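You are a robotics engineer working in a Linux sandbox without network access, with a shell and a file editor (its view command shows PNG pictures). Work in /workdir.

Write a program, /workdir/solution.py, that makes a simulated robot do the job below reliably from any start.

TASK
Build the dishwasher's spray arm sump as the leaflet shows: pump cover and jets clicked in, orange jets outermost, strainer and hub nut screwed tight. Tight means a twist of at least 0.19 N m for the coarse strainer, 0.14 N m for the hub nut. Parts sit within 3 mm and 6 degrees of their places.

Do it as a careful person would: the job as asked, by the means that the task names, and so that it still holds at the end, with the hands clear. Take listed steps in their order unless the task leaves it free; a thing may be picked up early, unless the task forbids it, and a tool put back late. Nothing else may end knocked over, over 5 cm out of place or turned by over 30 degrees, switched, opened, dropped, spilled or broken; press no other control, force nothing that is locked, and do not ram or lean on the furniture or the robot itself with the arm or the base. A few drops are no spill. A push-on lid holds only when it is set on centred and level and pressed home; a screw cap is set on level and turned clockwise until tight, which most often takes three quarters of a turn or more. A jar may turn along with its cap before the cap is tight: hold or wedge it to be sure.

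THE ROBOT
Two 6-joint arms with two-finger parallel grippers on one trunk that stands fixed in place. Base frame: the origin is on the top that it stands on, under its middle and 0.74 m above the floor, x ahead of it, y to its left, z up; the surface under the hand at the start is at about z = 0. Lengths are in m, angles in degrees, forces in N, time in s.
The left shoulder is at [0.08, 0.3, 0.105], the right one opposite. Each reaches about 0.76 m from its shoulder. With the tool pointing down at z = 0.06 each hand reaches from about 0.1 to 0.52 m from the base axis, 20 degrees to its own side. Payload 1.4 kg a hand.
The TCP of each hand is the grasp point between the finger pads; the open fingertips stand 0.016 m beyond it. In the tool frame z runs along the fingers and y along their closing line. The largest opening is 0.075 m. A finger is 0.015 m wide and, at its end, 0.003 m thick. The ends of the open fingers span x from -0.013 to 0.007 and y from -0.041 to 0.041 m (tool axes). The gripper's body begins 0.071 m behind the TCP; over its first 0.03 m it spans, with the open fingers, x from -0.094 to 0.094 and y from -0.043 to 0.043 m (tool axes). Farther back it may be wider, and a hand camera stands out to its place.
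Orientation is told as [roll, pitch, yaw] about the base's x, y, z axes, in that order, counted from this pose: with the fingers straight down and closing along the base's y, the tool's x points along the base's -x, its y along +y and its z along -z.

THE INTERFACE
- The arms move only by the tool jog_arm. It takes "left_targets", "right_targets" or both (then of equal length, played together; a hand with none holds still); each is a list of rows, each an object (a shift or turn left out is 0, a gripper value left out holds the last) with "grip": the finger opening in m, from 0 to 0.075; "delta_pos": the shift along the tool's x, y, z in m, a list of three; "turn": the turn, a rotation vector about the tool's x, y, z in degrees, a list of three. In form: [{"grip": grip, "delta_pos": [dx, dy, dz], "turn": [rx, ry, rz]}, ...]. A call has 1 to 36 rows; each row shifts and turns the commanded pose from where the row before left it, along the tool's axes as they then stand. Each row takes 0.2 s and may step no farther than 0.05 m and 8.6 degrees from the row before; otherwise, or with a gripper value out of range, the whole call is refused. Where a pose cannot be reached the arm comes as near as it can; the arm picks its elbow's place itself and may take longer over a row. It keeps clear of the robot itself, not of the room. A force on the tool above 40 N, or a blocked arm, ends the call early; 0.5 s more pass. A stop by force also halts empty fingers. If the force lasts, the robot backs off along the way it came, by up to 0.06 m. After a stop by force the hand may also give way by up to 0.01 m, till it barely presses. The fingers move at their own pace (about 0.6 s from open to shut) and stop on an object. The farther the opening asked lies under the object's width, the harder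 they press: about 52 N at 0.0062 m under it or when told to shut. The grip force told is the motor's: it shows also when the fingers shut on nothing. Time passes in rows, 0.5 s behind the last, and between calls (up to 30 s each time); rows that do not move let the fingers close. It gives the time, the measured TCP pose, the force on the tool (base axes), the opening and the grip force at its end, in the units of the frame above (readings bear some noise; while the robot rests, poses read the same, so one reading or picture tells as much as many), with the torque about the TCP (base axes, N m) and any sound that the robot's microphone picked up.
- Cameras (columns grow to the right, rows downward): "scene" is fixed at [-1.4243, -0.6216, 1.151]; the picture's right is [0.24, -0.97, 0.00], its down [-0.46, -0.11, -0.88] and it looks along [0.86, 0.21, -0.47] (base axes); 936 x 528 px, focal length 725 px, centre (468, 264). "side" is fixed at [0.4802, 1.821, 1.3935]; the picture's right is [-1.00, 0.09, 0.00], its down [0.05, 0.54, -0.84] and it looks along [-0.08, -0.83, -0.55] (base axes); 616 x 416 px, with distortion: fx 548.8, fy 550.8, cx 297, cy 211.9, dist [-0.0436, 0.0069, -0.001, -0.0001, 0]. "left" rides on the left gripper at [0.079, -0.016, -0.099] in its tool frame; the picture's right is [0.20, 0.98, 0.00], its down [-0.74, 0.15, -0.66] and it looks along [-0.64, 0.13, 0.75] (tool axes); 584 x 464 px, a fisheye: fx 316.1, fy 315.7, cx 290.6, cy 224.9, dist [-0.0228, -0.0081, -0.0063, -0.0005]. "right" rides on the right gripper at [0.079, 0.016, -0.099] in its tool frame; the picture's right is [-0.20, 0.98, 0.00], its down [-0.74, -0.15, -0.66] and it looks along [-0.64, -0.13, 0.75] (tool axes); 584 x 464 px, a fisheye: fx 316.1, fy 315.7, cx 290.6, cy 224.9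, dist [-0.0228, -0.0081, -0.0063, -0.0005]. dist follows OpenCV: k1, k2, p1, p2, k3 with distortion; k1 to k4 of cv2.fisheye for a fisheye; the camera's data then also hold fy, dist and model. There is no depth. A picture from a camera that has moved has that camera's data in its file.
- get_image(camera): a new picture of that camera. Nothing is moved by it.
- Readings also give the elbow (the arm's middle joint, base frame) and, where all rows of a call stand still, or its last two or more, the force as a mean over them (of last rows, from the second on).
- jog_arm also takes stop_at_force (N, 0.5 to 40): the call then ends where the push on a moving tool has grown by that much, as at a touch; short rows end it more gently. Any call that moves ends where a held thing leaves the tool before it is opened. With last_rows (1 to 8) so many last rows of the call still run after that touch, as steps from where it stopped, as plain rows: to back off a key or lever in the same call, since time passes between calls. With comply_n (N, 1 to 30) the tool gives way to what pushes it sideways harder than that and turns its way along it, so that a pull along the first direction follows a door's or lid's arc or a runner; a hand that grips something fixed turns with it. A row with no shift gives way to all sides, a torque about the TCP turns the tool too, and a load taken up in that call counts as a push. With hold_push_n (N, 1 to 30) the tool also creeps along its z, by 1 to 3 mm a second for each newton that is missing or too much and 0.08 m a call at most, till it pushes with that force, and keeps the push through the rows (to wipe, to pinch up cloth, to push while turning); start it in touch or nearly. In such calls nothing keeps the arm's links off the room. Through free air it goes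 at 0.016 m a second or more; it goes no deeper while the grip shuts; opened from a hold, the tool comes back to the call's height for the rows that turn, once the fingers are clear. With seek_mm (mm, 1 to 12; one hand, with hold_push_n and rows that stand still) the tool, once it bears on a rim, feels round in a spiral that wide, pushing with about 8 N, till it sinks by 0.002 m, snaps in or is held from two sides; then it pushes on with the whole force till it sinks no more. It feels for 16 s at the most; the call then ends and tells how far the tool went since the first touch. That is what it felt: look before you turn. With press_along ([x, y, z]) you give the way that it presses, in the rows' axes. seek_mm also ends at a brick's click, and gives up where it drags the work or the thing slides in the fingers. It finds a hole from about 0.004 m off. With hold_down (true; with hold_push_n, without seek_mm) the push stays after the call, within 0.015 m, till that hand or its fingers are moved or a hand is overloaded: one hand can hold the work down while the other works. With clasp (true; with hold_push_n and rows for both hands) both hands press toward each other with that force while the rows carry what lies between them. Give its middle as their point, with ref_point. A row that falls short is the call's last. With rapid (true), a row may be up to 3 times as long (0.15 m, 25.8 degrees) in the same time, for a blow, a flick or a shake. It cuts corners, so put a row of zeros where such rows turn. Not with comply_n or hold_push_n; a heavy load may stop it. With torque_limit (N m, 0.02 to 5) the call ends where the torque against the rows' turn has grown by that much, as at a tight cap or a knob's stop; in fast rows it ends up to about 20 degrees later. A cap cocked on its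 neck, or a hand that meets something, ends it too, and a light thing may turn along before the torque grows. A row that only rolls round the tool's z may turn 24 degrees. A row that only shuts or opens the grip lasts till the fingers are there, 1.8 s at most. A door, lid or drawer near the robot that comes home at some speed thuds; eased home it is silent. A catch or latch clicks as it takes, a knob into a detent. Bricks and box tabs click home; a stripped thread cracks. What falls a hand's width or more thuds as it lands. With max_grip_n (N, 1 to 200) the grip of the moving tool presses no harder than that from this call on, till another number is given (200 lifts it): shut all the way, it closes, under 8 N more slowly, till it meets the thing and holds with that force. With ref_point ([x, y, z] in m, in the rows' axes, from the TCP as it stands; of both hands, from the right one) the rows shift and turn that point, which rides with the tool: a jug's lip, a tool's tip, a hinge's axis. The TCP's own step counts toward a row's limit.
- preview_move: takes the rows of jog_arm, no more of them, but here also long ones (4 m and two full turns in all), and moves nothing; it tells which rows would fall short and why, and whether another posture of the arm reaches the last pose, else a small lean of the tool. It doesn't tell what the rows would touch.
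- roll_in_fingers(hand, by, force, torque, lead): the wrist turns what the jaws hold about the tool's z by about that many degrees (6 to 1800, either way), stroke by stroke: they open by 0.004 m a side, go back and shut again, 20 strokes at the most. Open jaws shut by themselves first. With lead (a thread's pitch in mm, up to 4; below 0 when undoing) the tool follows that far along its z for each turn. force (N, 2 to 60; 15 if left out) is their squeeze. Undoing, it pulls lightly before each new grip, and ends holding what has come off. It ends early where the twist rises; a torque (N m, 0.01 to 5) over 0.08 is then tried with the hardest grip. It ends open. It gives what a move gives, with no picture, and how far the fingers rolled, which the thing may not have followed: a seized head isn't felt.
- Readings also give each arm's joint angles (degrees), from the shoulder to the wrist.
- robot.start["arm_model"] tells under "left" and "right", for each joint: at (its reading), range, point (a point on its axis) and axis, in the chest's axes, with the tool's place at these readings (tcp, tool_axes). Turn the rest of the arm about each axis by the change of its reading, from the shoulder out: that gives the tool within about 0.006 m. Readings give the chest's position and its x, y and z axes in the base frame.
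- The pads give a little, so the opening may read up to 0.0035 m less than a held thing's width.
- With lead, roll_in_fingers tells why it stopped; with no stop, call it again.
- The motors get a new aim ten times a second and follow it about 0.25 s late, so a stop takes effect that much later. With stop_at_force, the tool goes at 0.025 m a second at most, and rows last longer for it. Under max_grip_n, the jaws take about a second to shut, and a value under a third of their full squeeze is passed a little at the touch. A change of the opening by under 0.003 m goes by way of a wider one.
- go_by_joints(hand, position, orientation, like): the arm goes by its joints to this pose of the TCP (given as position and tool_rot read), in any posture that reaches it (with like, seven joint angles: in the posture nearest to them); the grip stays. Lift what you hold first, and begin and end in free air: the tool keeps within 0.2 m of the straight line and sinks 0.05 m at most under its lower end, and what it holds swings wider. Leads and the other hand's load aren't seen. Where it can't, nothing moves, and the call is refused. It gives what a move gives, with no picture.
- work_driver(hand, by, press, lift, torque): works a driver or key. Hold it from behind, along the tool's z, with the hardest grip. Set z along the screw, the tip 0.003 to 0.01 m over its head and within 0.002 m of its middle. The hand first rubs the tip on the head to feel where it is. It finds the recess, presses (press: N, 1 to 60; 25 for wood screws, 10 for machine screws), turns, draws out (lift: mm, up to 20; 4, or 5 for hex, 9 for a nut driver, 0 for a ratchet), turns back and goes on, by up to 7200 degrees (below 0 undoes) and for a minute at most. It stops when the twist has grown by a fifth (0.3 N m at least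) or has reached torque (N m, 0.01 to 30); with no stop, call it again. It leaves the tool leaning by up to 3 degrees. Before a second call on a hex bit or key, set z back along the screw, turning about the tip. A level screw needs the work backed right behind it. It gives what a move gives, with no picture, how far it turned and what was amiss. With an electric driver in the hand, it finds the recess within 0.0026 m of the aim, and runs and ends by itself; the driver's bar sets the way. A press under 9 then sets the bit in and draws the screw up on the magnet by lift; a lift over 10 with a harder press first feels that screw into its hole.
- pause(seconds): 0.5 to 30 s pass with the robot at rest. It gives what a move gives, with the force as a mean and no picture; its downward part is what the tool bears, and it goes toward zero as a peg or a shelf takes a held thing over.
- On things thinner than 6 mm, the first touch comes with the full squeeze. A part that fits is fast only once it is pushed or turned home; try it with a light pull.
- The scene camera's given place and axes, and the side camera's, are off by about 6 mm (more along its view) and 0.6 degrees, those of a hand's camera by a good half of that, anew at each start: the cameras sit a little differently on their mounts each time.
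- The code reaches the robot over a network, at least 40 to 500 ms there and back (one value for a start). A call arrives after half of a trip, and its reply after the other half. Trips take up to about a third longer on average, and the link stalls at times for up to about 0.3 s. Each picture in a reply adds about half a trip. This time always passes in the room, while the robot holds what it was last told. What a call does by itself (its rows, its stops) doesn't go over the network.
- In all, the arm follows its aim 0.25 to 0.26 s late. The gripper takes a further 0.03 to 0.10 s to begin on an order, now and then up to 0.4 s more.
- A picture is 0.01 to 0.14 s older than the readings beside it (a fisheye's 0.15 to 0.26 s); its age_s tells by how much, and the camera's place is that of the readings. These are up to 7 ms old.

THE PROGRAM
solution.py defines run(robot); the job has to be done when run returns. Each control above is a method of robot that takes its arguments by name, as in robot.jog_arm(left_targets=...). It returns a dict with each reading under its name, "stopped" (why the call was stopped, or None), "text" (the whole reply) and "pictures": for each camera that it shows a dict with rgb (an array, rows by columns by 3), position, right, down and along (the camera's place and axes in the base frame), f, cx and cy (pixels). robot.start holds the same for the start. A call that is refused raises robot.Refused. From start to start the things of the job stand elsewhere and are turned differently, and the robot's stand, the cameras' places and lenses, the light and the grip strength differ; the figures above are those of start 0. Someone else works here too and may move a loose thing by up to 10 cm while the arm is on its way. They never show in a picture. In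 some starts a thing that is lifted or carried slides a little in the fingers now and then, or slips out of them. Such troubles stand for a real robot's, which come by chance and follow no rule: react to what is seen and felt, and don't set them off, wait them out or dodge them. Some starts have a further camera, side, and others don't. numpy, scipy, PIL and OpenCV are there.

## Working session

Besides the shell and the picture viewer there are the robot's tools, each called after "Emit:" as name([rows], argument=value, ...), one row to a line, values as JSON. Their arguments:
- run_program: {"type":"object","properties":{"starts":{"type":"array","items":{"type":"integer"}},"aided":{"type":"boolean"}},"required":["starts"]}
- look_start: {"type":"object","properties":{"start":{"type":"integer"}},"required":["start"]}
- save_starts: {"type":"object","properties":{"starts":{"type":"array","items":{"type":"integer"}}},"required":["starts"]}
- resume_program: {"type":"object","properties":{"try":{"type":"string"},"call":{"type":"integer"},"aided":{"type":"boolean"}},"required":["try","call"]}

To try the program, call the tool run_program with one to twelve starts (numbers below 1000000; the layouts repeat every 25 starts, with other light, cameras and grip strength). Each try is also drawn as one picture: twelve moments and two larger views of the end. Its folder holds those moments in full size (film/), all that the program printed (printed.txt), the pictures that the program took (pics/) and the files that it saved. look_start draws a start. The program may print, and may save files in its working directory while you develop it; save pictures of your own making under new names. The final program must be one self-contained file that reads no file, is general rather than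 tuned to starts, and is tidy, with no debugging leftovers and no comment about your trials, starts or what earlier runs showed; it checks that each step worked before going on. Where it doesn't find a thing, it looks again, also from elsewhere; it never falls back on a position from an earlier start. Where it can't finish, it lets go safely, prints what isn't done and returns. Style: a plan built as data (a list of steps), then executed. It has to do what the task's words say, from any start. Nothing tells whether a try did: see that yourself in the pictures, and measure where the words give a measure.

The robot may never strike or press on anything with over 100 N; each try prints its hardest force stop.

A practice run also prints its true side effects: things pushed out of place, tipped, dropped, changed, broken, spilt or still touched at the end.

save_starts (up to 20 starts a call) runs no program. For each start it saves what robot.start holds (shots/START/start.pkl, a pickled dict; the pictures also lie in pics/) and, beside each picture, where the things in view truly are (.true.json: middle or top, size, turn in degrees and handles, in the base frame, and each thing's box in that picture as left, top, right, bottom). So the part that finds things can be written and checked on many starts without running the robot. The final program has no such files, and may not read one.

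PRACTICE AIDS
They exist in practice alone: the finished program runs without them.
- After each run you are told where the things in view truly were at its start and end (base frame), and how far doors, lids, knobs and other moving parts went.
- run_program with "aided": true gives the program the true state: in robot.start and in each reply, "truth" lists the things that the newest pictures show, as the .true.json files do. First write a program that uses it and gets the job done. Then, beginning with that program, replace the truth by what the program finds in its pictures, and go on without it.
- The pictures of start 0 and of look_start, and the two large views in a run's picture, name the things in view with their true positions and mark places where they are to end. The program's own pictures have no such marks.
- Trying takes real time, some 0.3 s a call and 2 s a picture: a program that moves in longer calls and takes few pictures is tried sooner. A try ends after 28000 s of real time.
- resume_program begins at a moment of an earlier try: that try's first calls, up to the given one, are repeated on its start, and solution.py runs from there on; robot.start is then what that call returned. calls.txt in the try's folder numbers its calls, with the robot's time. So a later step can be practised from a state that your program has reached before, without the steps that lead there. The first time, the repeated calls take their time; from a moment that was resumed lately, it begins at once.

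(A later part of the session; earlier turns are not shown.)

```bash
cd /workdir && M=1 W=230 dev/lg 017_start113 "===== screw hub nut 0" "===== screw hub nut 2" | grep -v "^ miss" | tail -n +120 | grep -vE "spot|tilt [0-9]+ \[|confirm" | head -90; grep -n "post\|stud\|tub\|spray" runs/017_start113/printed.txt | head; ls runs/017_start113
```

```text
 c450 r t879 [457.1 -152.9 164.1] w30.8 g37 F [-2.4 -3.1 0.1] 
 c451 r t880 [456.6 -153.4 163.6] w30.8 g36 F [-1.3 -4 -0.5] 
 c452 r t882 [455.7 -152.9 163.7] w30.8 g37 F [-2.8 -5.3 3.5] 
 probe got 15.98
 c453 r t884 [455.7 -153 163.9] w30.8 g36 F [0.9 3.4 2.3] 
 c454 r t901 [457.4 -152.5 159.5] w30.8 g37 F [-1.8 2.6 7.4] {'hold_push_n': 6, 'seek_mm': 3} the right tool went since the first touch: [-0.0002, 0.0023, -0.0024]
 c455 r t903 [457.2 -151.8 161.9] w30.8 g37 F [-2 -0.4 2.3] {'stop_at_force': 1} stopped in row 1 (right hand): the force on the tool changed by as much as was asked; the commanded pose now lies on the row's line, as far along as 
 sought 15.09
 c456 r t905 [454.2 -152.5 161.7] w30.8 g37 F [0.9 0.8 -0.6] 
 down 14.20
 c457 r t906 [453.9 -152.7 161.6] w30.8 g37 F [-0.4 0.1 0.7] 
 hold 0.91 28 0.91 29 centre [1.4 -0.1 12] turn [0 0 -0]
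 look 458 0.71 116 moved [-2.1 2.1 0.3] [-0 0.2 0.4] TRUE [461 -158 158] tilt 2 yaw -90 err [-0.3 0.1 -0.9]
 seat off [-2.7 3.4 14.2] [-0.6 -1.5 5.7]
 c459 r t908 [451.8 -150.3 161.5] w30.8 g37 F [-0.7 0.1 3.1] 
 TW cmd -130.67 got -130.52 Tz 0.01 w 30.80
 c460 r t910 [451.9 -150.3 161.5] w30.8 g37 F [-1 -0.8 3.7] 
 c461 r t911 [452 -150.2 160.9] w47.5 g0 F [-0.9 -1.4 1.7] {'max_grip_n': 200} 
 c462 r t913 [432.2 -137.6 169.9] w47.5 g0 F [-2.7 -6.9 0.2] 
 look 463 0.75 255 moved [-0.5 -1.4 0.7] [0 -0 -0.1] 
 sight hub nut 0.15 8 by [-0.1 -0.2 -0] [0 -0 0] at [463.6 -161.5 156.9] TRUE [431 -154 82] tilt 180 yaw -87 err [32.7 -7.4 74.9]
 AFTER -30 [463.7 -161.4 156.9]
grasp hub nut width 32.20 tool z [14 75.3 -64.3] joints [4.8 20.4 64.1 78.1 47.6 66.9]
 c464 r t922 [457.7 -192.5 178.4] w47.5 g0 F [6.7 -1.7 3.3] 
 look 465 0.57 92 moved [-2.4 0.9 -0.5] [-0.3 0.3 0.3] 
 sight hub nut 0.15 8 by [2 -1.2 0.4] [-0 -0 -0] at [465.7 -162.6 157.3] TRUE [431 -154 82] tilt 180 yaw -87 err [32.7 -7.4 74.9]
TROUBLE the hub nut is not where it was 
===== screw hub nut 1
 c466 r t929 [356.5 -189.3 245.4] w47.5 g0 F [4.6 -0.2 3.7] 
 look 467 0.55 163 moved [-0.4 0.7 -0] [-0.2 -0.2 0.5] 
 sump True 0.55 163 [431.1 -160.6 -0] -1.54
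 sump False 0.56 165 [431.2 -160.7 0] -1.77
 look 468 0.54 162 moved [-0 -0 -0] [-0 -0 0.1] 
 turn 0.95 186 -104.65 TRUE [465 -162 124] tilt 0 yaw 76 err [-1.3 -0.7 -0.5]
 c469 r t934 [341 -154 241.8] w47.5 g0 F [-4.3 -0.3 -4] 
 look 470 0.62 173 moved [-0.3 -0.1 -0.3] [-0 0.1 0] 
 c471 r t937 [261.8 -56.6 245.1] w47.5 g0 F [4.3 1 3.6] 
 look 472 0.54 122 moved [-1.5 0.2 0.4] [-0 0.1 0.1] 
 c473 r t940 [154.6 0.5 243.2] w47.5 g0 F [4 1.8 2.8] 
 look 474 0.72 99 moved [-0.5 0.3 -0.1] [0 0.1 0.1] 
 c475 r t944 [368.9 -265.7 241.7] w47.5 g0 F [-4.5 2.4 -4.7] 
 look 476 0.62 138 moved [0 0.6 0.7] [-0.1 -0.2 0.3] 
 c477 r t946 [362.6 -383.4 243.1] w47.5 g0 F [-3.4 3.4 -3.7] 
 look 478 0.52 96 moved [-0.4 -2.9 -0.5] [-0.4 0 -0.3] 
 c479 r t949 [311.1 -491.8 244.4] w47.5 g0 F [1.6 -2.6 3.5] 
 look 480 0.55 71 moved [1.4 0.7 -1.5] [0.3 0.1 0.1] 
 c481 r t952 [219.5 -571.9 243.1] w47.5 g0 F [1.8 -3.8 3.9] 
 look 482 0.78 43 moved [0.1 0.4 -0.3] [0 0 0.1] 
 c483 r t954 [106.5 -609.4 241.8] w47.5 g0 F [-0.3 -2.4 1.3] 
 look 484 1.00 41 moved [0.5 0.2 -0.1] [0 -0 0.1] 
grasp hub nut width 32.20 tool z [14 75.3 -64.3] joints [4.8 20.4 64.1 78.1 47.6 66.9]
 c485 r t964 [450.3 -258.8 198.2] w47.5 g0 F [-5.8 1.9 -3.1] 
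 c486 r t966 [456.8 -199.5 185.5] w47.5 g0 F [5.2 -1.5 3] 
 look 487 0.56 92 moved [-2.1 1.9 -0.2] [-0.2 0.2 0.3] 
 sight hub nut 0.13 6 by [-5.8 1.8 0.3] [0 0 0] at [457.9 -159.6 157.3] TRUE [431 -154 82] tilt 180 yaw -87 err [32.7 -7.4 74.9]
TROUBLE the hub nut is not where it was 
===== screw hub nut 2
6:Not done: screw the hub nut; align the spray arm; click the blue jet; click the blue jet; align the spray arm; click the blue jet; click the blue jet; align the spray arm; click the orange jet; click the orange jet; align the spray arm
calls.txt
dev.txt
film
film.png
pics
printed.txt
solution.py
v
```

```bash
cd /workdir && for d in runs/017_* runs/016_*; do echo "== $d"; awk '/===== screw hub nut/{on=1} /===== align/{on=0} on' $d/dev.txt | grep -E "^seat|probe got|sought|  down|seat off|look .*TRUE|AFTER" | awk '/^seat/{on=1} on{print} /AFTER/{exit}' | awk '/^seat/{print} /probe got/{print prev2; print prev; print; n=4; next} n>0{print; n--} {prev2=prev; prev=$0}' | sed -E 's/ moved \[[^]]*\] \[[^]]*\]//' | cut -c1-130 | tr '\n' '|' | sed -E 's/  +/ /g; s/\.0([] ])/\1/g'; grep -E "sight spray arm.*TRUE|turn .*TRUE" $d/dev.txt | tail -1 | grep -o "TRUE.*"; done 2>/dev/null | cut -c1-700
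```

```text
== runs/017_start103
seat 60.56 joints [17.6 19.8 61 76.5 12.4 27.1]| look 379 0.65 144 resid [0 0.1 0] TRUE [461 -162 166] tilt 2 yaw -60 err [-5.4 8.9 -1.8]| seat off [-0.6 0.6 21.3] [-0.2 0.2 0.4]| probe got 11.73| down 11.60| look 384 0.68 140 resid [0 0.2 0] TRUE [462 -161 156] tilt 0 yaw -59 err [-5.3 8.4 -0.8]| seat off [0.6 1.1 12.3] [-0 -0.6 1.3]| AFTER -75.00 [456.4 -153.5 156]|TRUE [462.0 -160.0 124.0] tilt 0 yaw -92.0 err [-5.8 6.4 -0.4]
== runs/017_start108
seat 56.04 joints [17 26 51.7 83.2 3.3 9.3]| look 427 0.59 129 resid [-0.4 -0.1 -0.2] TRUE [462 -161 162] tilt 2 yaw 89 err [1.5 -12.7 0]| seat off [-0.1 -0.1 19.1] [1 0.1 3]| probe got 12.90| down 13.06| look 432 0.62 132 resid [-0.2 0.1 0.1] TRUE [463 -161 156] tilt 0 yaw 92 err [1.2 -12 -0.7]| seat off [0.7 0.5 12.4] [0.7 -0.1 5.7]| AFTER -45.00 [464.7 -173.5 154.9]|TRUE [463.0 -161.0 124.0] tilt 0 yaw 91.0 err [0.6 -12.3 -0.4]
== runs/017_start109
== runs/017_start110
seat 60.64 joints [15.7 19.9 61.3 76.7 11.3 25.5]| look 405 0.61 136 resid [-0.1 -0.2 -0] TRUE [463 -161 163] tilt 2 yaw 47 err [-6 -11.2 0.6]| seat off [-0.5 -0.7 20.7] [0 -0.7 4.7]| probe got 15.16| sought 11.79| down 11.64| look 417 0.66 132 resid [-0.1 0 0] TRUE [463 -161 156] tilt 0 yaw 43 err [-4.9 -9.7 -0.7]| seat off [1 1.2 12.4] [1.8 -2.9 0.1]|TRUE [463.0 -161.0 124.0] tilt 0 yaw 91.0 err [-5.4 -10.5 -0.4]
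== runs/017_start113
seat 42.03 joints [44.1 29.7 79.4 72 -65.2 88.9]| look 427 0.68 120 resid [0 0 0.1] TRUE [462 -159 164] tilt 1 yaw -95 err [1.7 -3.5 -1.1]| seat off [-0.1 -1 20] [0.6 0.5 0.5]| probe got 15.48| sought 14.52| down 14.12| look 438 0.70 116 resid [-0.4 0.1 0.4] TRUE [461 -156 158] tilt 2 yaw -90 err [-0.2 -0.5 -1]| seat off [-2.6 4.8 14.1] [-0.2 -1.5 6.3]| look 445 0.69 119 resid [-0.3 -0.1 0.2] TRUE [464 -161 163] tilt 1 yaw -96 err [-0.3 -0.7 -1.2]| seat off [-0.1 -0.3 18.9] [-0.1 0.5 -0.2]| probe got 15.98| sought 15.09| down 14.20| look 458 0.71 116 resid [-0.3 0.2 0.3] TRUE [461 -158 158] tilt 2 yaw -90 err [-0.3 0.1 -0.9]| seat off [-2.7 3.4 14.2] [-0.6 -1.5 5.7]|TRUE [465.0 -162.0 124.0]
== runs/017_start115
seat 60.48 joints [15.3 18.9 62.8 74.6 11.6 24.8]| look 373 0.64 140 resid [0 -0 -0] TRUE [462 -161 165] tilt 1 yaw -173 err [0.5 -8.9 -0.8]| seat off [-0.5 -0.1 21.3] [-0 0.1 4.9]| probe got 12.68| down 12.35| look 381 0.64 137 resid [0.1 -0.1 0.1] TRUE [463 -161 156] tilt 0 yaw -169 err [0.1 -8 -0.4]| seat off [0 0.8 12.7] [0.4 0.5 9.2]| AFTER -75.00 [463.1 -169.9 155.5]|TRUE [463.0 -159.0 124.0] tilt 0 yaw 92.0 err [-0.0 -10.8 -0.4]
== runs/017_start117
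seat 53.42 joints [42 25 76.5 75.5 -51.7 93.8]| look 365 0.69 147 resid [0.2 -0.2 0.1] TRUE [464 -159 164] tilt 2 yaw -148 err [-2.4 -3.4 -1.3]| seat off [0.5 0.5 19.8] [-2 -1.4 -3.2]| probe got 11.92| down 11.87| look 374 0.74 148 resid [0.3 -0.2 0.1] TRUE [463 -160 156] tilt 0 yaw -146 err [-1.5 -3.4 -1.3]| seat off [0.1 -0.2 11.8] [-0.3 0.6 -0.4]| AFTER -30 [461.5 -163.2 155.3]|TRUE [463.0 -160.0 124.0] tilt 0 yaw -88.0 err [-1.7 -3.2 -0.4]
== runs/017_start118
seat 53.82 joints [12.6 -11.2 122.4 -0.7 13.8 5.1]| look 574 0.52 65 resid [0.3 -0 -0] TRUE [462 -159 162] tilt 2 yaw 19 err [0.3 -12 -0.1]| seat off [0.5 -0.4 19] [-0.1 -0.6 0.4]| probe got 12.66| down 12.75| look 580 0.56 76 resid [0.3 0.1 -0.2] TRUE [461 -159 156] tilt 0 yaw 22 err [0.8 -11.8 -0.2]| seat off [-0.2 -0.2 12.9] [-0 0.3 2.9]| AFTER -75.00 [461.9 -169.7 155.7]|TRUE [462.0 -158.0 124.0] tilt 0 yaw 91.0 err [-0.0 -12.6 -0.4]
== runs/017_start119
seat 60.57 joints [16.5 20.1 61.4 75.7 12 26.4]| look 381 0.62 132 resid [0.1 -0.1 -0] TRUE [464 -162 164] tilt 1 yaw 84 err [-5.2 -0.4 -1]| seat off [-0.6 0.2 20.1] [-0.2 -0.2 2.1]| probe got 12.01| down 12.01| look 387 0.62 125 resid [-0.2 0.2 0.1] TRUE [465 -161 156] tilt 0 yaw 84 err [-5.2 -0.8 -0.6]| seat off [0.5 1 12.5] [0.6 -0.5 2.4]| AFTER -75.00 [460 -162.5 155.3]|TRUE [464.0 -161.0 124.0] tilt 0 yaw 90.0 err [-4.6 -1.6 -0.4]
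== runs/017_start123
seat 54.02 joints [1.5 17.1 74.8 78.8 28.7 -108.7]| look 349 0.67 145 resid [0 0 -0.2] TRUE [462 -161 164] tilt 1 yaw -23 err [-8.4 -7.2 -1.9]| seat off [-0.6 -0.8 19.2] [-0.6 -0.1 -0.1]| probe got 11.02| down 11.10| look 358 0.68 143 resid [-0 0.1 0.1] TRUE [462 -161 156] tilt 0 yaw -24 err [-8.1 -6.6 -2.1]| seat off [-0.4 -0.3 11] [-0.9 0.2 -1]| AFTER -30 [454.1 -167.9 154.1]|TRUE [462.0 -159.0 124.0] tilt 0 yaw -89.0 err [-7.8 -8.4 -0.4]
== runs/017_start126
seat 55.77 joints [13.7 -8.2 111 18.6 13.4 7.7]| look 481 0.53 47 resid [-0.3 -0.2 -0] TRUE [462 -159 164] tilt 2 yaw -96 err [-5.2 -7.8 -2.1]| seat off [0.6 0.4 19] [0 -1 0.1]| probe got 11.45| down 11.52| look 488 0.63 53 resid [0.1 -0.1 -0.1] TRUE [462 -159 156] tilt 0 yaw -99 err [-5.4 -8.3 -1]| seat off [0.4 0 12.1] [0.9 -1 -3.5]| AFTER -75.00 [456.5 -166.8 155.7]|TRUE [463.0 -160.0 124.0] tilt 0 yaw 90.0 err [-6.6 -7.2 -0.4]
== runs/017_start147
seat 60.52 joints [17 19.5 61.1 76.1 12.2 26.2]| look 389 0.59 140 resid [0.1 -0.2 0] TRUE [462 -162 167] tilt 4 yaw -149 err [-4.2 5.5 -1.9]| seat off [-0.9 0.1 22.3] [-1.2 1.8 8.9]| probe got 13.14| down 13.14| look 400 0.62 147 resid [-0 -0.1 -0] TRUE [463 -162 157] tilt 5 yaw -144 err [-3.8 5.5 -0.9]| seat off [0.4 -0.1 13.2] [-2.1 2.2 14]| AFTER -75.00 [459.6 -157.1 154.8]|TRUE [463.0 -160.0 125.0] tilt 0 yaw 92.0 err [-4.6 3.2 -1.4]
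== runs/016_start100
seat 59.80 joints [16 20.6 60 76.2 11.5 24.7]| look 353 0.61 130 resid [-0 -0 -0.1] TRUE [462 -161 163] tilt 2 yaw 162 err [0.7 -5.7 -0.3]| seat off [-0.2 0.1 19.8] [-0.8 -0.4 2.4]| probe got 12.24| down 12.15| look 363 0.64 123 resid [-0.2 0.1 0] TRUE [462 -160 156] tilt 0 yaw 156 err [2 -6 -0.8]| seat off [1.2 1 12.3] [0.4 -1.1 -3.7]| AFTER -60.00 [464.1 -167.4 155.2]|TRUE [462.0 -160.0 124.0] tilt 0 yaw 91.0 err [1.0 -6.9 -0.4]
== runs/016_start101
seat 54.03 joints [12.8 -10.5 121.1 1.4 15.9 6.4]| look 486 0.55 75 resid [0 -0.1 0] TRUE [462 -160 165] tilt 2 yaw -34 err [-1.7 -4.7 -1]| seat off [0.5 -0.5 21.1] [-0 -0.2 -0.1]| probe got 11.63| down 11.43| look 492 0.56 79 resid [-0.1 -0.1 0.1] TRUE [462 -159 156] tilt 0 yaw -35 err [-1.5 -5 0.4]| seat off [0.7 0.2 13.5] [0 -0.4 -0.2]| AFTER -75.00 [460 -164.5 155.8]|TRUE [462.0 -159.0 125.0] tilt 2 yaw -88.0 err [-2.0 -5.4 -2.2]
== runs/016_start104
seat 60.56 joints [15.2 19.4 61.9 75.8 11.6 25.4]| look 586 0.70 139 resid [-0.1 -0.1 -0] TRUE [463 -162 163] tilt 1 yaw -80 err [0.7 -9.6 -1.4]| seat off [0.8 -0.7 18.7] [-0 0.1 -0.1]| probe got 12.08| down 12.21| look 597 0.68 129 resid [-0.1 0.1 0.1] TRUE [463 -161 156] tilt 0 yaw -77 err [0.5 -9.1 -0.8]| seat off [0.8 1.1 12.3] [1.2 -1.1 2.9]| AFTER -75.00 [463 -171 155.6]|TRUE [463.0 -162.0 124.0] tilt 0 yaw 86.0 err [-0.1 -8.9 -0.4]
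== runs/016_start109
== runs/016_start114
seat 60.50 joints [15.9 19.8 61.2 75.9 12.7 27]| look 364 0.64 135 resid [-0 -0 -0.1] TRUE [463 -161 162] tilt 1 yaw 178 err [-0.3 -2.5 -0.7]| seat off [0.2 -0 18.4] [-0.2 -0 2.9]| probe got 12.07| down 11.79| look 369 0.67 134 resid [-0.1 0.2 0.1] TRUE [463 -161 156] tilt 0 yaw 178 err [-0.3 -1.4 -0.7]| seat off [0.4 1.2 12.4] [0.7 -1 3]| AFTER -75.00 [462.7 -163.4 155.7]|TRUE [463.0 -160.0 124.0] tilt 0 yaw 90.0 err [-0.5 -3.5 -0.4]
== runs/016_start117
== runs/016_start120
seat 60.63 joints [16.4 21.1 59.4 77.5 11.8 26.8]| look 462 0.64 123 resid [-0.1 0.1 0] TRUE [463 -161 161] tilt 0 yaw -86 err [-2.9 -4.1 -0.7]| seat off [0.8 -0.1 17.4] [-0.2 -0.2 0.2]| probe got 12.39| down 12.29| look 469 0.64 121 resid [-0 0.2 0] TRUE [462 -161 156] tilt 0 yaw -86 err [-2.4 -3.3 -0.5]| seat off [0.3 0.7 12.6] [0.2 -0 0.3]| AFTER -75.00 [459.8 -165.2 155]|TRUE [463.0 -160.0 124.0] tilt 0 yaw 91.0 err [-3.6 -5.0 -0.4]
== runs/016_start122
seat 60.59 joints [16.3 20.1 60.8 76.6 12 26.6]| look 344 0.61 131 resid [-0 -0.2 -0.1] TRUE [464 -162 166] tilt 2 yaw -128 err [-6.5 -4.1 -1.6]| seat off [-0.1 -0.4 21.5] [0.3 -0.1 -0.2]| probe got 11.83| down 11.74| look 351 0.65 132 resid [-0.3 0.4 0.1] TRUE [464 -161 156] tilt 0 yaw -128 err [-6 -4.1 -0.6]| seat off [0.6 0.6 12.5] [0.3 -0.5 -1.4]| AFTER -75.00 [457.6 -165.5 155.7]|TRUE [465.0 -161.0 124.0] tilt 0 yaw 46.0 err [-7.5 -4.7 -0.4]
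```

```bash
cd /workdir && grep -n "TROUBLE\|=====" runs/017_start126/dev.txt | tail -16; X='^  miss|spot |  tilt |confirm |option|  hold' W=210 dev/ar 017_start126 2 42 2
```

```text
1442:===== click blue jet 0
1501:===== align spray arm 0
1506:===== click blue jet 0
1563:===== click blue jet 0
1667:===== align spray arm 0
1672:===== click orange jet 0
1721:TROUBLE the orange jet has popped out again 
1722:===== click orange jet 1
1994:TROUBLE the orange jet does not go in 
1995:===== click orange jet 2
2201:TROUBLE the orange jet does not go in 
2202:===== click orange jet 3
2430:TROUBLE the orange jet does not go in 
2431:===== click orange jet 4
2618:===== click orange jet 0
2714:===== align spray arm 0
 look 798 0.70 80 moved [-0.1 0.6 0.1] [-0 -0 -0] 
 sight orange jet 0.94 40 by [0.1 -0.2 -0.5] [-0.3 -0.1 0] at [312.2 -407.7 33.2] TRUE [323 -403 33] tilt 0 yaw -90 err [-10.9 -4.5 0.7]
 c799 r t1436 [310 -403.3 55.7] w28.6 g0 F [-0.1 1.3 2.3] 
 look 800 0.74 80 moved [0.5 0.5 0.2] [-0.1 -0.1 0.1] 
 sight orange jet 0.96 40 by [0.1 -0.1 -0.2] [-0 -0 -0] at [312.3 -407.8 33] TRUE [323 -403 33] tilt 0 yaw -90 err [-10.8 -4.7 0.2]
 c801 r t1438 [309.8 -404.2 49.2] w28.6 g0 F [0 0.8 2.4] 
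 c802 r t1440 [310.1 -404.6 48.6] w14.7 g35 F [-0.9 1.1 1.7] {'max_grip_n': 40} 
 c803 r t1441 [308 -404 62.4] w14.7 g35 F [0.6 0.6 -3.3] 
 look 804 0.56 37 moved [-0.4 0.1 0] [-0 0.1 0] TRUE [319 -403 48] tilt 2 yaw -90 err [-10.4 -4.6 -0.2]
seat 51.30 joints [0 20.6 60.7 79.2 1.5 4.2]
 c805 r t1445 [461 -305.3 190.9] w14.6 g35 F [-7.4 0.1 -4.7] 
 look 806 0.78 72 moved [-0.1 -0.8 -0.3] [-0.1 0.1 -0.1] TRUE [474 -298 177] tilt 4 yaw -27 err [-8.1 -8.1 -1.1]
 sight spray arm 0.85 105 by [1.2 0.4 -0.8] [0 0.1 0.2] at [457.6 -166.8 122.8] TRUE [463 -159 124] tilt 0 yaw 96 err [-6.6 -8.2 -0.4]
 seat off [-2.2 -7.9 42.1] [-1 -0.8 -1]
 c807 r t1448 [462.5 -299.7 170.1] w14.6 g35 F [4.9 -0.2 2.1] 
 c808 r t1450 [462.9 -297.8 166.7] w14.6 g34 F [5.8 -0.1 3.4] 
 c809 r t1451 [463.3 -298.3 162.8] w14.6 g35 F [7.2 0.4 4] 
 look 810 0.72 74 moved [0.2 -0.7 0.5] [-0.1 -0.1 -0.1] TRUE [477 -289 146] tilt 4 yaw -25 err [-8.5 -8.9 0.7]
 sight spray arm 0.83 89 by [0 0.2 -0.4] [0 0 0.1] at [457.6 -166.6 122.4] TRUE [463 -159 124] tilt 0 yaw 96 err [-5.4 -7.8 -1.2]
 seat off [-0.1 0.3 13.3] [-0 0.4 1.2]
 c811 r t1453 [464.1 -298.1 161.5] w14.6 g35 F [6.5 -0.4 2.9] 
 c812 r t1455 [464.9 -298.6 151.8] w14.6 g35 F [7.2 -0.9 3.6] 
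 probe got 3.59
 c813 r t1456 [465.1 -298.7 146.5] w14.6 g34 F [5.8 -0.7 2.9] 
 down -1.68
 c814 r t1458 [463.8 -298.7 143.1] w14.6 g34 F [4.7 -1.1 6] heard: snap
 c815 r t1460 [463.9 -298.7 143.1] w14.6 g35 F [0 -0.5 3.2] 
 c816 r t1461 [463.9 -298.7 143.1] w14.6 g35 F [-1.2 0.5 1.7] 
 c817 r t1462 [464 -298.7 143.3] w14.6 g35 F [-1.5 -0.5 2.3] 
 c818 r t1463 [464.1 -299.4 143.2] w28.6 g0 F [-0.7 -0.9 2.3] {'max_grip_n': 200} heard: pop
 c819 r t1465 [455.7 -299.7 164] w28.8 g0 F [0.3 0.5 -3.5] 
TROUBLE the orange jet has popped out again 
===== click orange jet 1
 c820 r t1470 [354.3 -191.5 247.1] w28.8 g0 F [3.1 -0.7 4.6] 
```

```bash
cd /workdir && sed -n 1722,1994p runs/017_start126/dev.txt | grep -vE '^  miss|spot |  tilt |confirm |option|  hold' | sed -E 's/hardest press[^|]*(\| stops so far: [0-9]+)?//; s/ lag \[[^]]*\]//; s/ T\[[^]]*\]//; s/ resid \[[^]]*\]//; s/ way \[.*//; s/\.0([] ])/\1/g; s/  */ /g; s/the commanded pose is now the measured one//' | awk '/find orange/{on=1} on' | cut -c1-200 | head -110
```

```text
(no output)
```

```bash
cd /workdir && sed -n 1722,1994p runs/017_start126/dev.txt | grep -vE '^  miss|spot |  tilt |option|  hold' | sed -E 's/hardest press[^|]*(\| stops so far: [0-9]+)?//; s/ lag \[[^]]*\]//; s/ T\[[^]]*\]//; s/ resid \[[^]]*\]//; s/ way \[.*//; s/\.0([] ])/\1/g; s/  */ /g; s/the commanded pose is now the measured one//' | awk '/confirm orange/{on=1} on' | cut -c1-200 | head -100
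```

```text
 confirm orange jet 0.76 32 [2.2 -2 1.7]
 confirm orange jet 0.92 92 [0.1 -0.2 -0.5]
grasp orange jet width 15.40 tool z [32.8 4.1 -94.4] joints [-0.4 22.2 58.9 79.8 2.5 7]
 c839 r t1512 [457.4 -304.7 241.5] w28.8 g0 F [-7 -0 -6.2] 
 look 840 0.71 48 moved [-0.3 0.5 0.2] [0.1 0 -0.1] 
 sight orange jet 0.96 30 by [1 1.6 0.3] [0 -0 -0] at [472 -298.8 130.3] TRUE [476 -290 136] tilt 0 yaw -25 err [-5 -10.3 -6]
 c841 r t1515 [461.4 -302.9 165.8] w28.8 g0 F [1.8 0.4 1.8] 
 look 842 0.69 77 moved [-0.3 -0.3 0.4] [-0.1 -0 0.1] 
 sight orange jet 0.93 29 by [1.4 0.1 1.2] [0 -0 -0] at [473.4 -298.6 131.4] TRUE [476 -290 136] tilt 0 yaw -25 err [-4 -8.8 -5.7]
 c843 r t1516 [461.7 -300.4 166.2] w28.8 g0 F [-1 -0.1 0.6] 
 c844 r t1518 [468.9 -299.4 158.8] w28.8 g0 F [0.7 -0.7 1.9] 
 look 845 0.77 79 moved [0.2 -0.3 0.1] [-0 -0 -0] 
 sight orange jet 0.88 29 by [0.2 -0.3 0.6] [0 -0 -0] at [473.6 -299 132] TRUE [476 -290 136] tilt 0 yaw -25 err [-2.6 -8.6 -4.6]
 c846 r t1521 [469.6 -299.7 146.7] w28.8 g0 F [1.1 -1.2 2.9] 
 c847 r t1522 [469.7 -299.6 147.1] w28.8 g0 F [-6.3 -0.9 -3.4] 
 c848 r t1523 [468.2 -298.9 151.5] w28.8 g0 F [-7.6 -0.9 -3.5] 
 c849 r t1525 [468.5 -298.8 148.8] w28.8 g0 F [-6.8 -0.7 -3.6] 
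 c850 r t1526 [468.9 -299 149.7] w14.7 g36 F [-6.5 -0.5 -1.1] {'max_grip_n': 40} 
 c851 r t1527 [469 -298.7 164] w14.7 g37 F [-7.6 0.2 -5.1] 
 SLID 1.50 [2.6 -0 -4.3] [-0.6 0.5 0.2]
 look 852 0.79 81 moved [-0.2 0.2 -0.3] [0 0.1 0] TRUE [476 -290 150] tilt 1 yaw -25 err [-6.7 -8.6 -0.6]
seat 48.92 joints [2.2 24.5 55.2 85.3 -14 -40.3]
 c853 r t1531 [468.5 -296.5 182.8] w14.7 g37 F [-7.3 -1.6 -4.7] 
 look 854 0.69 44 moved [-0 0.2 -0.2] [0 0 0] TRUE [476 -288 169] tilt 1 yaw -72 err [-7.2 -9.6 -1.5]
 sight spray arm 0.88 65 by [0.1 -0.9 -0.4] [-0.1 0 0.1] at [457.7 -167.5 121.9] TRUE [463 -159 124] tilt 0 yaw 96 err [-5.4 -7.6 -1.6]
 seat off [-0.5 1.3 34.4] [-0.4 -0.2 0.5]
 c855 r t1533 [469 -295.7 168.4] w14.7 g36 F [7.7 0.5 3.8] 
 c856 r t1534 [469.6 -296.6 157.9] w14.7 g36 F [8.1 1.7 3.1] 
 c857 r t1536 [468.2 -298.2 163.5] w14.7 g36 F [6.7 1.9 2.5] 
 look 858 0.72 49 moved [0.2 0.8 -0.5] [0.1 0 0.1] TRUE [476 -289 150] tilt 1 yaw -73 err [-7.9 -9.3 -1]
 sight spray arm 0.88 62 by [-0.1 -0.1 0.2] [-0 0 0] at [457.5 -167.6 122.1] TRUE [463 -159 124] tilt 0 yaw 96 err [-5.3 -8.5 -2.1]
 seat off [-1 0.7 15.5] [0.1 -0 -0.6]
 c859 r t1538 [469.3 -298 164] w14.7 g36 F [7.5 1.6 3] 
 c860 r t1539 [468.9 -298.2 163.7] w14.7 g36 F [6.4 1.5 2.8] 
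 look 861 0.73 51 moved [0 0 -0.1] [0 -0 -0] TRUE [476 -290 150] tilt 1 yaw -74 err [-7 -9.2 -1.2]
 sight spray arm 0.89 60 by [-0.2 0.1 -0.2] [-0 0 0.1] at [457.3 -167.4 121.9] TRUE [463 -159 124] tilt 0 yaw 96 err [-5.5 -8.6 -1.9]
 seat off [-0.1 -0.3 15.5] [0.5 -0.3 -1.8]
 c862 r t1541 [468.5 -297.8 163] w14.7 g36 F [1.1 -0.7 -0.6] 
 c863 r t1542 [468.3 -297.8 162.8] w14.7 g36 F [0.3 1.3 0.9] 
 c864 r t1544 [468.1 -298.2 162.5] w14.7 g36 F [0 0.4 2.1] 
 c865 r t1545 [468.3 -298.2 162.6] w14.7 g35 F [1.4 0.8 2.2] 
 c866 r t1546 [468.3 -298.2 160.7] w14.7 g36 F [-1.6 0 1.4] 
 c867 r t1548 [469.6 -298.4 150.5] w14.7 g36 F [-3.2 0.1 0.7] 
 probe got 2.81
 c868 r t1550 [469.9 -298.6 150] w14.7 g36 F [0.2 0.9 2] 
 down 2.27
 c869 r t1552 [470 -298.2 142.8] w14.7 g36 F [-2 0.2 4.5] 
 c870 r t1553 [470 -298.4 143.1] w14.7 g36 F [4.9 0.9 6.8] 
 c871 r t1554 [469.9 -298.4 142.9] w14.7 g36 F [1.2 0.1 5.5] 
 c872 r t1556 [464.9 -298.6 146.1] w14.7 g36 F [-8.8 -0.8 -4.3] 
 c873 r t1558 [466.2 -299.1 153.8] w14.7 g36 F [3.4 -0.3 -0.4] 
 look 874 0.68 48 moved [0.1 0.3 -0] [0 -0 0.1] TRUE [473 -291 141] tilt 1 yaw -73 err [-6.9 -8.9 -1.3]
 sight spray arm 0.91 50 by [0.4 -0.6 0.2] [-0 0 -1.7] at [457.8 -168 122.2] TRUE [462 -159 124] tilt 0 yaw 95 err [-4.7 -8.4 -2.1]
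 seat off [0 -0.1 6.1] [0.6 2 1.5]
 c875 r t1560 [466.7 -300.1 159.4] w14.7 g36 F [1.6 -0.5 -1.1] 
 c876 r t1562 [465.6 -299.6 166.4] w14.7 g36 F [6.4 0.6 3.2] 
 c877 r t1563 [466.4 -297.2 168.5] w14.7 g36 F [6.5 -0.6 1.6] 
 c878 r t1564 [464.7 -296.8 167.9] w14.7 g36 F [-1.4 -0.5 0.3] 
 c879 r t1566 [465.2 -297.7 168.2] w14.7 g36 F [-1.5 -0.5 0.7] 
 c880 r t1567 [466 -298.4 162.1] w14.7 g35 F [-2.3 -0.7 -0.2] 
 look 881 0.71 44 moved [0 -0.3 0.4] [-0 -0.1 0] TRUE [473 -291 149] tilt 3 yaw -68 err [-7.2 -9.2 -1.7]
 sight spray arm 0.88 64 by [0.1 0.6 -0.6] [0 0 0] at [457.9 -167.4 121.6] TRUE [462 -159 124] tilt 0 yaw 95 err [-4.2 -9 -1.8]
 seat off [-0.3 -1.5 14.3] [-2.1 1.5 6.2]
 c882 r t1569 [466.8 -297.8 160.6] w14.7 g36 F [-3.6 -0.7 -1.1] 
 c883 r t1570 [466.7 -298.1 160.6] w14.7 g36 F [-1 -0.8 0.9] 
 c884 r t1571 [466.2 -296.7 160.4] w14.7 g36 F [0 -1.2 1.7] 
 c885 r t1572 [466.1 -296.7 160.4] w14.7 g36 F [-1.1 -0.3 0.5] 
 c886 r t1573 [466.3 -296.8 160.5] w14.7 g36 F [0.7 -0.5 2.6] 
 c887 r t1574 [466 -296.9 160.1] w14.7 g36 F [0.7 -0.5 1] 
 c888 r t1576 [465.5 -298 148.1] w14.7 g36 F [-1.4 0.3 2.1] 
 probe got 0.80
 c889 r t1578 [464.8 -297.8 143.4] w14.7 g36 F [5.4 0.6 9.9] 
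 down -3.88
 c890 r t1579 [465 -298.2 143.4] w14.7 g36 F [2.2 0.4 6.6] 
 c891 r t1581 [459.3 -298.5 148.2] w14.7 g36 F [-8 -1.2 -3.4] 
 c892 r t1582 [460.2 -299.6 154.3] w14.7 g36 F [0.4 0.7 -2.9] 
 look 893 0.66 49 moved [-0 0.7 -0.7] [0.1 0.1 0] TRUE [467 -291 141] tilt 3 yaw -74 err [-7.2 -9.1 -1.4]
 sight spray arm 0.74 48 by [-0.1 -0.7 0.3] [-0.1 0 -3] at [457.7 -168.1 121.9] TRUE [462 -159 124] tilt 0 yaw 92 err [-4.1 -8.4 -2.4]
 seat off [0.4 -0.2 6.3] [-0.7 2.7 2.9]
 c894 r t1585 [460.5 -298.3 164.1] w14.7 g36 F [2.3 0 0.3] 
 c895 r t1586 [459.8 -296.2 164.2] w14.7 g36 F [2 1.7 -2.2] 
 c896 r t1587 [460.3 -298.3 165.3] w14.7 g36 F [-0.7 1.7 -3.2] 
 c897 r t1588 [459.3 -300 165.6] w14.7 g36 F [4.2 1.6 -0.2] 
 c898 r t1590 [459.3 -300 165.7] w14.7 g36 F [4.1 0.6 0.5] 
 look 899 0.72 45 moved [0.2 -0.1 -0] [0 -0 0] TRUE [467 -292 153] tilt 1 yaw -68 err [-7.7 -9.2 -1.4]
 sight spray arm 0.88 69 by [0.2 -0.2 0] [0 0 -0] at [457.9 -168.4 121.9] TRUE [462 -159 124] tilt 0 yaw 92 err [-4.3 -9.1 -2.1]
 seat off [-0 -0.9 18.3] [0.2 1.6 9]
 c900 r t1592 [459.2 -298.7 166.1] w14.7 g36 F [-3.5 0.3 -1.7] 
 c901 r t1593 [459.3 -299.3 165.6] w14.7 g36 F [-2.7 1 0.3] 
 c902 r t1595 [460.4 -299.4 157.7] w14.7 g36 F [-4.9 0.3 -1.5] 
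 c903 r t1596 [460.9 -299.2 159.1] w14.7 g36 F [0.4 1.1 -1.5] 
 c904 r t1597 [466.4 -300.2 159.1] w14.7 g36 F [4.5 1 0.9] 
 c905 r t1599 [458.8 -300.9 158.2] w14.7 g36 F [3.3 0.4 -1.1] 
 c906 r t1600 [459.5 -300.2 158.3] w14.7 g36 F [2.7 0.4 -0.6] 
 c907 r t1602 [459.5 -300.3 158.1] w14.7 g36 F [-4.7 0.1 -2.2] 
 probe got 10.22
 c908 r t1603 [459.4 -300.2 158.2] w14.7 g36 F [4.1 1.2 2.3] 
 c909 r t1622 [458.4 -301.6 139] w14.7 g36 F [1.9 0.5 9.9] {'hold_push_n': 15, 'seek_mm': 3} the right tool went since the first touch: [0.0015, -0.0003, -0.0017]
 c910 r t1623 [459.5 -301.8 142.1] w14.7 g36 F [-1.7 -0.1 3.3] {'stop_at_force': 1} stopped in row 2 (right hand): the force on the tool changed by as much as was asked; the commanded pose now lies on
 sought -5.41
```

```bash
cd /workdir && for f in runs/01[4-7]*/dev.txt; do grep -q "pop" $f && { echo "== $f"; grep -B5 "heard:.*pop" $f | grep -vE "^  miss|hold" | sed -E 's/hardest press[^|]*(\| stops so far: [0-9]+)?//; s/\.0([] ])/\1/g; s/  */ /g' | cut -c1-210; }; done
```

```text
== runs/016_start100/dev.txt
 c883 r t1553 [447.1 -33 149.2] w14.8 g37 F [-0.9 0.8 2.3] T[-0.07 0.04 -0.07] lag [-0.1 1.3 1.1 -0.5 0 0.4] {'max_grip_n': 40} 
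 c884 r t1554 [447.7 -32.5 156.9] w14.7 g36 F [-6.8 -6.6 -6.2] T[0.18 -0.11 0.04] lag [0.2 0.6 -1.2 0.8 -0.6 0.4] 
 look 885 0.71 128 moved [-0.4 -0 -0.9] [-0.1 0.2 0] resid [0.1 0 0] TRUE [449 -28 141] tilt 1 yaw -25 err [6.4 -6.9 -0.2]
seat 51.83 joints [40.2 30.1 49.6 76.7 -26.5 -45.4]
 c886 r t1557 [447.3 -32.5 188.3] w14.7 g36 F [-4.8 -3.8 -3.5] T[0.04 -0.11 -0.10] lag [-0.1 1.9 -1.6 1.7 0.3 0.6] heard: pop
--
 c914 r t1594 [464.1 -301.1 149.2] w28.7 g0 F [-5.6 0.6 -3.6] T[-0.04 -0.07 -0.01] lag [-0.2 1.3 -1.4 0.9 0.5 -0.5] 
 c915 r t1595 [464.8 -301.3 152.3] w28.7 g0 F [-3 0.5 -1.8] T[-0.06 0.00 0.01] lag [-0.2 1.3 -1.1 0.9 0.4 -0.6] 
 c916 r t1597 [464.8 -301.3 152.5] w14.6 g39 F [-4.2 0.9 -0.6] T[-0.10 -0.04 0.01] lag [-0.2 1.3 -1.2 0.9 0.5 -0.5] {'max_grip_n': 40} 
 c917 r t1598 [453.6 -301.2 154.7] w14.6 g38 F [7.5 0 3.4] T[0.02 0.07 0.09] lag [0.2 -0.6 0.9 -0.8 -0.8 -1] heard: pop
== runs/016_start104/dev.txt
 sight blue jet 0.95 41 by [0 1.2 0.3] [-0 -0 0] at [469.6 -77.4 134.3] TRUE [466 -68 136] tilt 0 yaw 64 err [3.6 -10.6 -2]
 c957 r t1634 [467.1 -83.8 150.1] w28.6 g0 F [5.9 1.2 3.7] T[0.01 0.05 0.07] lag [0.3 -0.8 1 -0.7 -0.5 -0.5] 
 c958 r t1636 [467.2 -83.8 148.6] w14.5 g34 F [5.5 1.7 3.1] T[-0.04 0.09 0.02] lag [0.2 -0.8 0.9 -0.5 -0.4 -0.8] {'max_grip_n': 40} 
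 c959 r t1637 [467.9 -83.1 168.4] w14.5 g33 F [-7.8 -4.3 -4.8] T[0.06 -0.06 0.04] lag [0.1 1.8 -1.8 1.6 -0.4 -0.8] heard: pop
== runs/016_start114/dev.txt
 sight blue jet 0.97 43 by [0.2 0 -0.2] [-0 0 0] at [429.7 -203.8 135.5] TRUE [430 -200 135] tilt 0 yaw -18 err [-0.5 -3.8 0.7]
 c573 r t1070 [426.3 -204.8 152.4] w28.7 g0 F [4.7 1.7 3.3] T[0.02 0.08 -0.03] lag [0.3 -1 0.6 -0.4 -0.6 0.8] 
 c574 r t1072 [426.4 -204.7 152.4] w14.4 g32 F [5.5 1.1 2.9] T[0.04 0.10 -0.03] lag [-0 -1 0.8 -0.8 -0.5 0.8] {'max_grip_n': 40} 
 c575 r t1074 [460.3 -216.3 153.9] w14.4 g33 F [-7.4 -0.5 0] T[-0.01 -0.10 -0.10] lag [-0.6 1.3 -1.2 1.2 1.4 1.3] heard: pop
--
 c791 r t1388 [480.2 -37.2 146.7] w28.5 g0 F [7.5 3.4 2.9] T[-0.03 0.08 0.08] lag [0.2 -1.2 0.1 -0.3 -0.3 -0.6] 
 c792 r t1390 [480.4 -36.9 151.3] w28.5 g0 F [8.4 3.9 2.3] T[-0.05 0.00 0.09] lag [0.3 -1.1 0.1 -1 -0.4 -1.1] 
 c793 r t1392 [480.2 -36.9 151.9] w14.4 g32 F [9.2 4.3 3.8] T[0.00 0.09 0.08] lag [0.2 -0.9 0.1 -1 -0.3 -0.7] {'max_grip_n': 40} 
 c794 r t1393 [457.2 -36.5 148.9] w14.4 g32 F [8.5 4.3 3.2] T[-0.10 0.02 -0.11] lag [0.1 -0.6 -0.1 -0.3 1 1.3] heard: pop
== runs/016_start120/dev.txt
 c774 r t1328 [451.3 -70.1 153.1] w14.3 g36 F [-3.6 -2.6 -1.2] T[0.07 -0.02 -0.02] lag [-0.3 0.8 0.6 0.5 -0.7 0.9] 
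 probe got 1.13
 c775 r t1330 [451.7 -69.8 148] w14.3 g36 F [-3.8 -2.5 -1.3] T[0.00 0.00 0.11] lag [-0.3 0.6 0.9 0.6 -1 -0.7] heard: snap
 down -4.00
 c776 r t1331 [452.6 -69.4 151.3] w14.3 g37 F [-7.9 -4.9 -4.3] T[0.06 -0.06 0.00] lag [-0 -0.1 0.9 -0.4 0 -0] heard: pop
== runs/017_start103/dev.txt
 c707 r t1294 [447.1 -62.3 153.5] w14.6 g34 F [7 5.2 4.2] T[-0.04 0.05 -0.09] lag [0 -1 1.3 -1.2 0.4 0.8] 
 probe got 4.73
 c708 r t1296 [448.5 -62.3 152] w14.6 g34 F [7.8 4.4 4.5] T[-0.02 0.05 -0.10] lag [0.1 -1 1.8 -1.4 0.2 0.9] 
 down 3.27
 c709 r t1298 [447.5 -63.1 145.5] w14.6 g34 F [6.5 5.1 7.9] T[-0.21 0.05 -0.05] lag [0.1 1.1 1.3 1.2 -0.1 1] heard: snap
 c710 r t1299 [447.7 -63 145.8] w14.6 g34 F [-1.3 0.7 1.1] T[-0.04 0.01 -0.05] lag [0.1 0.7 0.8 0.5 -0.1 0.6] heard: pop
== runs/017_start110/dev.txt
 c816 r t1536 [455.5 -40.7 147.6] w14.7 g33 F [6.6 6.1 4] T[-0.05 0.03 -0.08] lag [-0.1 -0.9 1.3 -1.2 0.4 0.6] 
 down -0.91
 c817 r t1538 [452.8 -40.7 143.2] w14.6 g33 F [0.2 1.1 2.5] T[0.01 -0.10 -0.03] lag [-0.1 1.2 1.9 1.7 0.7 0.2] 
 c818 r t1539 [453 -40.5 143.7] w14.6 g34 F [-0.7 1.1 3.1] T[-0.04 0.00 -0.06] lag [-0.1 0.9 1 0.5 0.5 0.3] 
 c819 r t1541 [452.8 -40.6 143.4] w14.6 g32 F [2.3 2.3 2.9] T[-0.13 0.01 -0.09] lag [-0.1 1 0.6 0.6 0.5 0.3] heard: snap
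 c820 r t1542 [453.1 -40.5 143.9] w14.6 g33 F [0.8 1.9 2.4] T[-0.04 -0.01 -0.07] lag [-0.1 0.9 0.8 0.4 0.4 0.3] heard: pop
== runs/017_start126/dev.txt
 down -1.68
 c814 r t1458 [463.8 -298.7 143.1] w14.6 g34 F [4.7 -1.1 6] T[0.10 0.05 -0.03] lag [0.1 0.6 1.4 1.1 1 -0.2] heard: snap
 c815 r t1460 [463.9 -298.7 143.1] w14.6 g35 F [0 -0.5 3.2] T[0.09 0.09 0.00] lag [0.1 0.6 0.7 0.7 0.7 -0.2] 
 c816 r t1461 [463.9 -298.7 143.1] w14.6 g35 F [-1.2 0.5 1.7] T[0.06 0.03 -0.01] lag [0.1 0.6 0.7 0.7 0.6 -0.2] 
 c817 r t1462 [464 -298.7 143.3] w14.6 g35 F [-1.5 -0.5 2.3] T[0.07 0.04 0.01] lag [0.1 0.6 0.8 0.7 0.6 -0.2] 
 c818 r t1463 [464.1 -299.4 143.2] w28.6 g0 F [-0.7 -0.9 2.3] T[0.03 -0.01 -0.01] lag [0.2 0.6 0.7 0.8 0.9 -0.3] {'max_grip_n': 200} heard: pop
```

```bash
cd /workdir && grep -n "TROUBLE\|=====" runs/017_start147/dev.txt | tail -5; awk '/===== align/{n++} n>=4' runs/017_start147/dev.txt | grep -E "align|turn |TROUBLE|sight spray|=====" | sed -E 's/\.0([] ])/\1/g; s/  */ /g' | cut -c1-170; echo; for d in runs/017_*; do echo -n "$d: "; grep -E "^  align|===== align" $d/dev.txt | awk '/=====/{printf " |"; next}{printf " %s", $2}'; echo; done
```

```text
1516:===== click orange jet 0
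1565:===== click orange jet 0
1627:===== align spray arm 0
1730:TROUBLE the spray arm does not stay in line 
1731:===== align spray arm 1
===== align spray arm 0
 turn 0.66 135 96.46 TRUE [463 -160 125] tilt 0 yaw 96 err [-4.6 3.2 -1.4]
 align -5.68
 sight spray arm 0.56 81 by [0.6 0.1 -0.3] [0 -0 0.2] at [459 -156.7 123.3] TRUE [463 -160 125] tilt 0 yaw 96 err [-4.6 3.2 -1.4]
 turn 0.60 139 97.11 TRUE [463 -160 125] tilt 0 yaw 97 err [-4.6 3.2 -1.4]
 align -6.32
 sight spray arm 0.53 77 by [0.4 -0.2 -0.1] [-0.1 -0 0] at [458.8 -157 123.5] TRUE [463 -160 125] tilt 0 yaw 97 err [-4.6 3.2 -1.4]
 turn 0.60 139 95.98 TRUE [463 -160 125] tilt 0 yaw 95 err [-4.6 3.2 -1.4]
 align -5.20
 sight spray arm 0.54 76 by [0.5 0.3 0.5] [-0 -0 0.2] at [458.9 -156.6 124.1] TRUE [463 -160 125] tilt 0 yaw 95 err [-4.6 3.2 -1.4]
 turn 0.60 141 96.36 TRUE [463 -160 125] tilt 0 yaw 96 err [-4.6 3.2 -1.4]
 align -5.57
 sight spray arm 0.55 79 by [0.6 0.2 0.5] [-0 -0 0.2] at [459.1 -156.7 124.1] TRUE [463 -160 125] tilt 0 yaw 96 err [-4.6 3.2 -1.4]
 turn 0.59 137 95.83 TRUE [463 -160 125] tilt 0 yaw 95 err [-4.6 3.2 -1.4]
 align -5.05
 sight spray arm 0.57 81 by [0.5 0.7 0.6] [-0 -0 0.2] at [458.9 -156.2 124.2] TRUE [463 -160 125] tilt 0 yaw 95 err [-4.6 3.2 -1.4]
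 turn 0.59 138 94.98 TRUE [463 -160 125] tilt 0 yaw 95 err [-4.6 3.2 -1.4]
 align -4.20
 sight spray arm 0.55 78 by [0.6 0.1 0.7] [-0 0 0.3] at [459 -156.8 124.3] TRUE [463 -160 125] tilt 0 yaw 95 err [-4.6 3.2 -1.4]
 turn 0.60 138 95.77 TRUE [463 -160 125] tilt 0 yaw 95 err [-4.6 3.2 -1.4]
 align -4.99
 sight spray arm 0.56 81 by [0.6 0.2 0.5] [-0 -0 0.2] at [459 -156.6 124.1] TRUE [463 -160 125] tilt 0 yaw 95 err [-4.6 3.2 -1.4]
 turn 0.60 141 95.29 TRUE [463 -160 125] tilt 0 yaw 95 err [-4.6 3.2 -1.4]
 align -4.50
 sight spray arm 0.54 76 by [0.5 0 0.6] [-0.1 -0 0.3] at [458.9 -156.8 124.2] TRUE [463 -160 125] tilt 0 yaw 95 err [-4.6 3.2 -1.4]
TROUBLE the spray arm does not stay in line 
===== align spray arm 1
 turn 0.62 147 93.26 TRUE [463 -160 125] tilt 0 yaw 92 err [-4.1 3.2 -0.8]
 turn 0.61 141 93.15 TRUE [463 -160 125] tilt 0 yaw 92 err [-4.6 3.2 -1.4]
 align -2.36

runs/017_start103:  | 43.29 0.41 | 0.38 | 1.40 | 2.45
runs/017_start108:  | 40.80 0.31 | 1.32 | 1.03 | 2.63 -0.42
runs/017_start109: 
runs/017_start110:  | 27.27 -1.19 | -3.07 | 0.96 | -0.89
runs/017_start113: 
runs/017_start115:  | -53.27 -0.46 | -0.82 | 2.24 | 4.18 -1.72
runs/017_start117:  | 19.17 0.58 | -1.78 | -2.90 | -3.43 -3.05 -2.80 -2.04
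runs/017_start118:  | -66.97 -0.68 | -0.26 | 3.40 | 4.14 -0.68
runs/017_start119:  | 37.86 -0.07 | 0.85 | 0.37 | 0.33
runs/017_start123:  | -64.92 0.34 | -2.91 | -1.50 | -0.71
runs/017_start126:  | -32.17 -0.61 | -3.28 | -5.26 | 10.51 0.02
runs/017_start147:  | 29.60 0.22 | -1.81 | -4.08 | -5.68 -6.32 -5.20 -5.57 -5.05 -4.20 -4.99 -4.50 | -2.36
```

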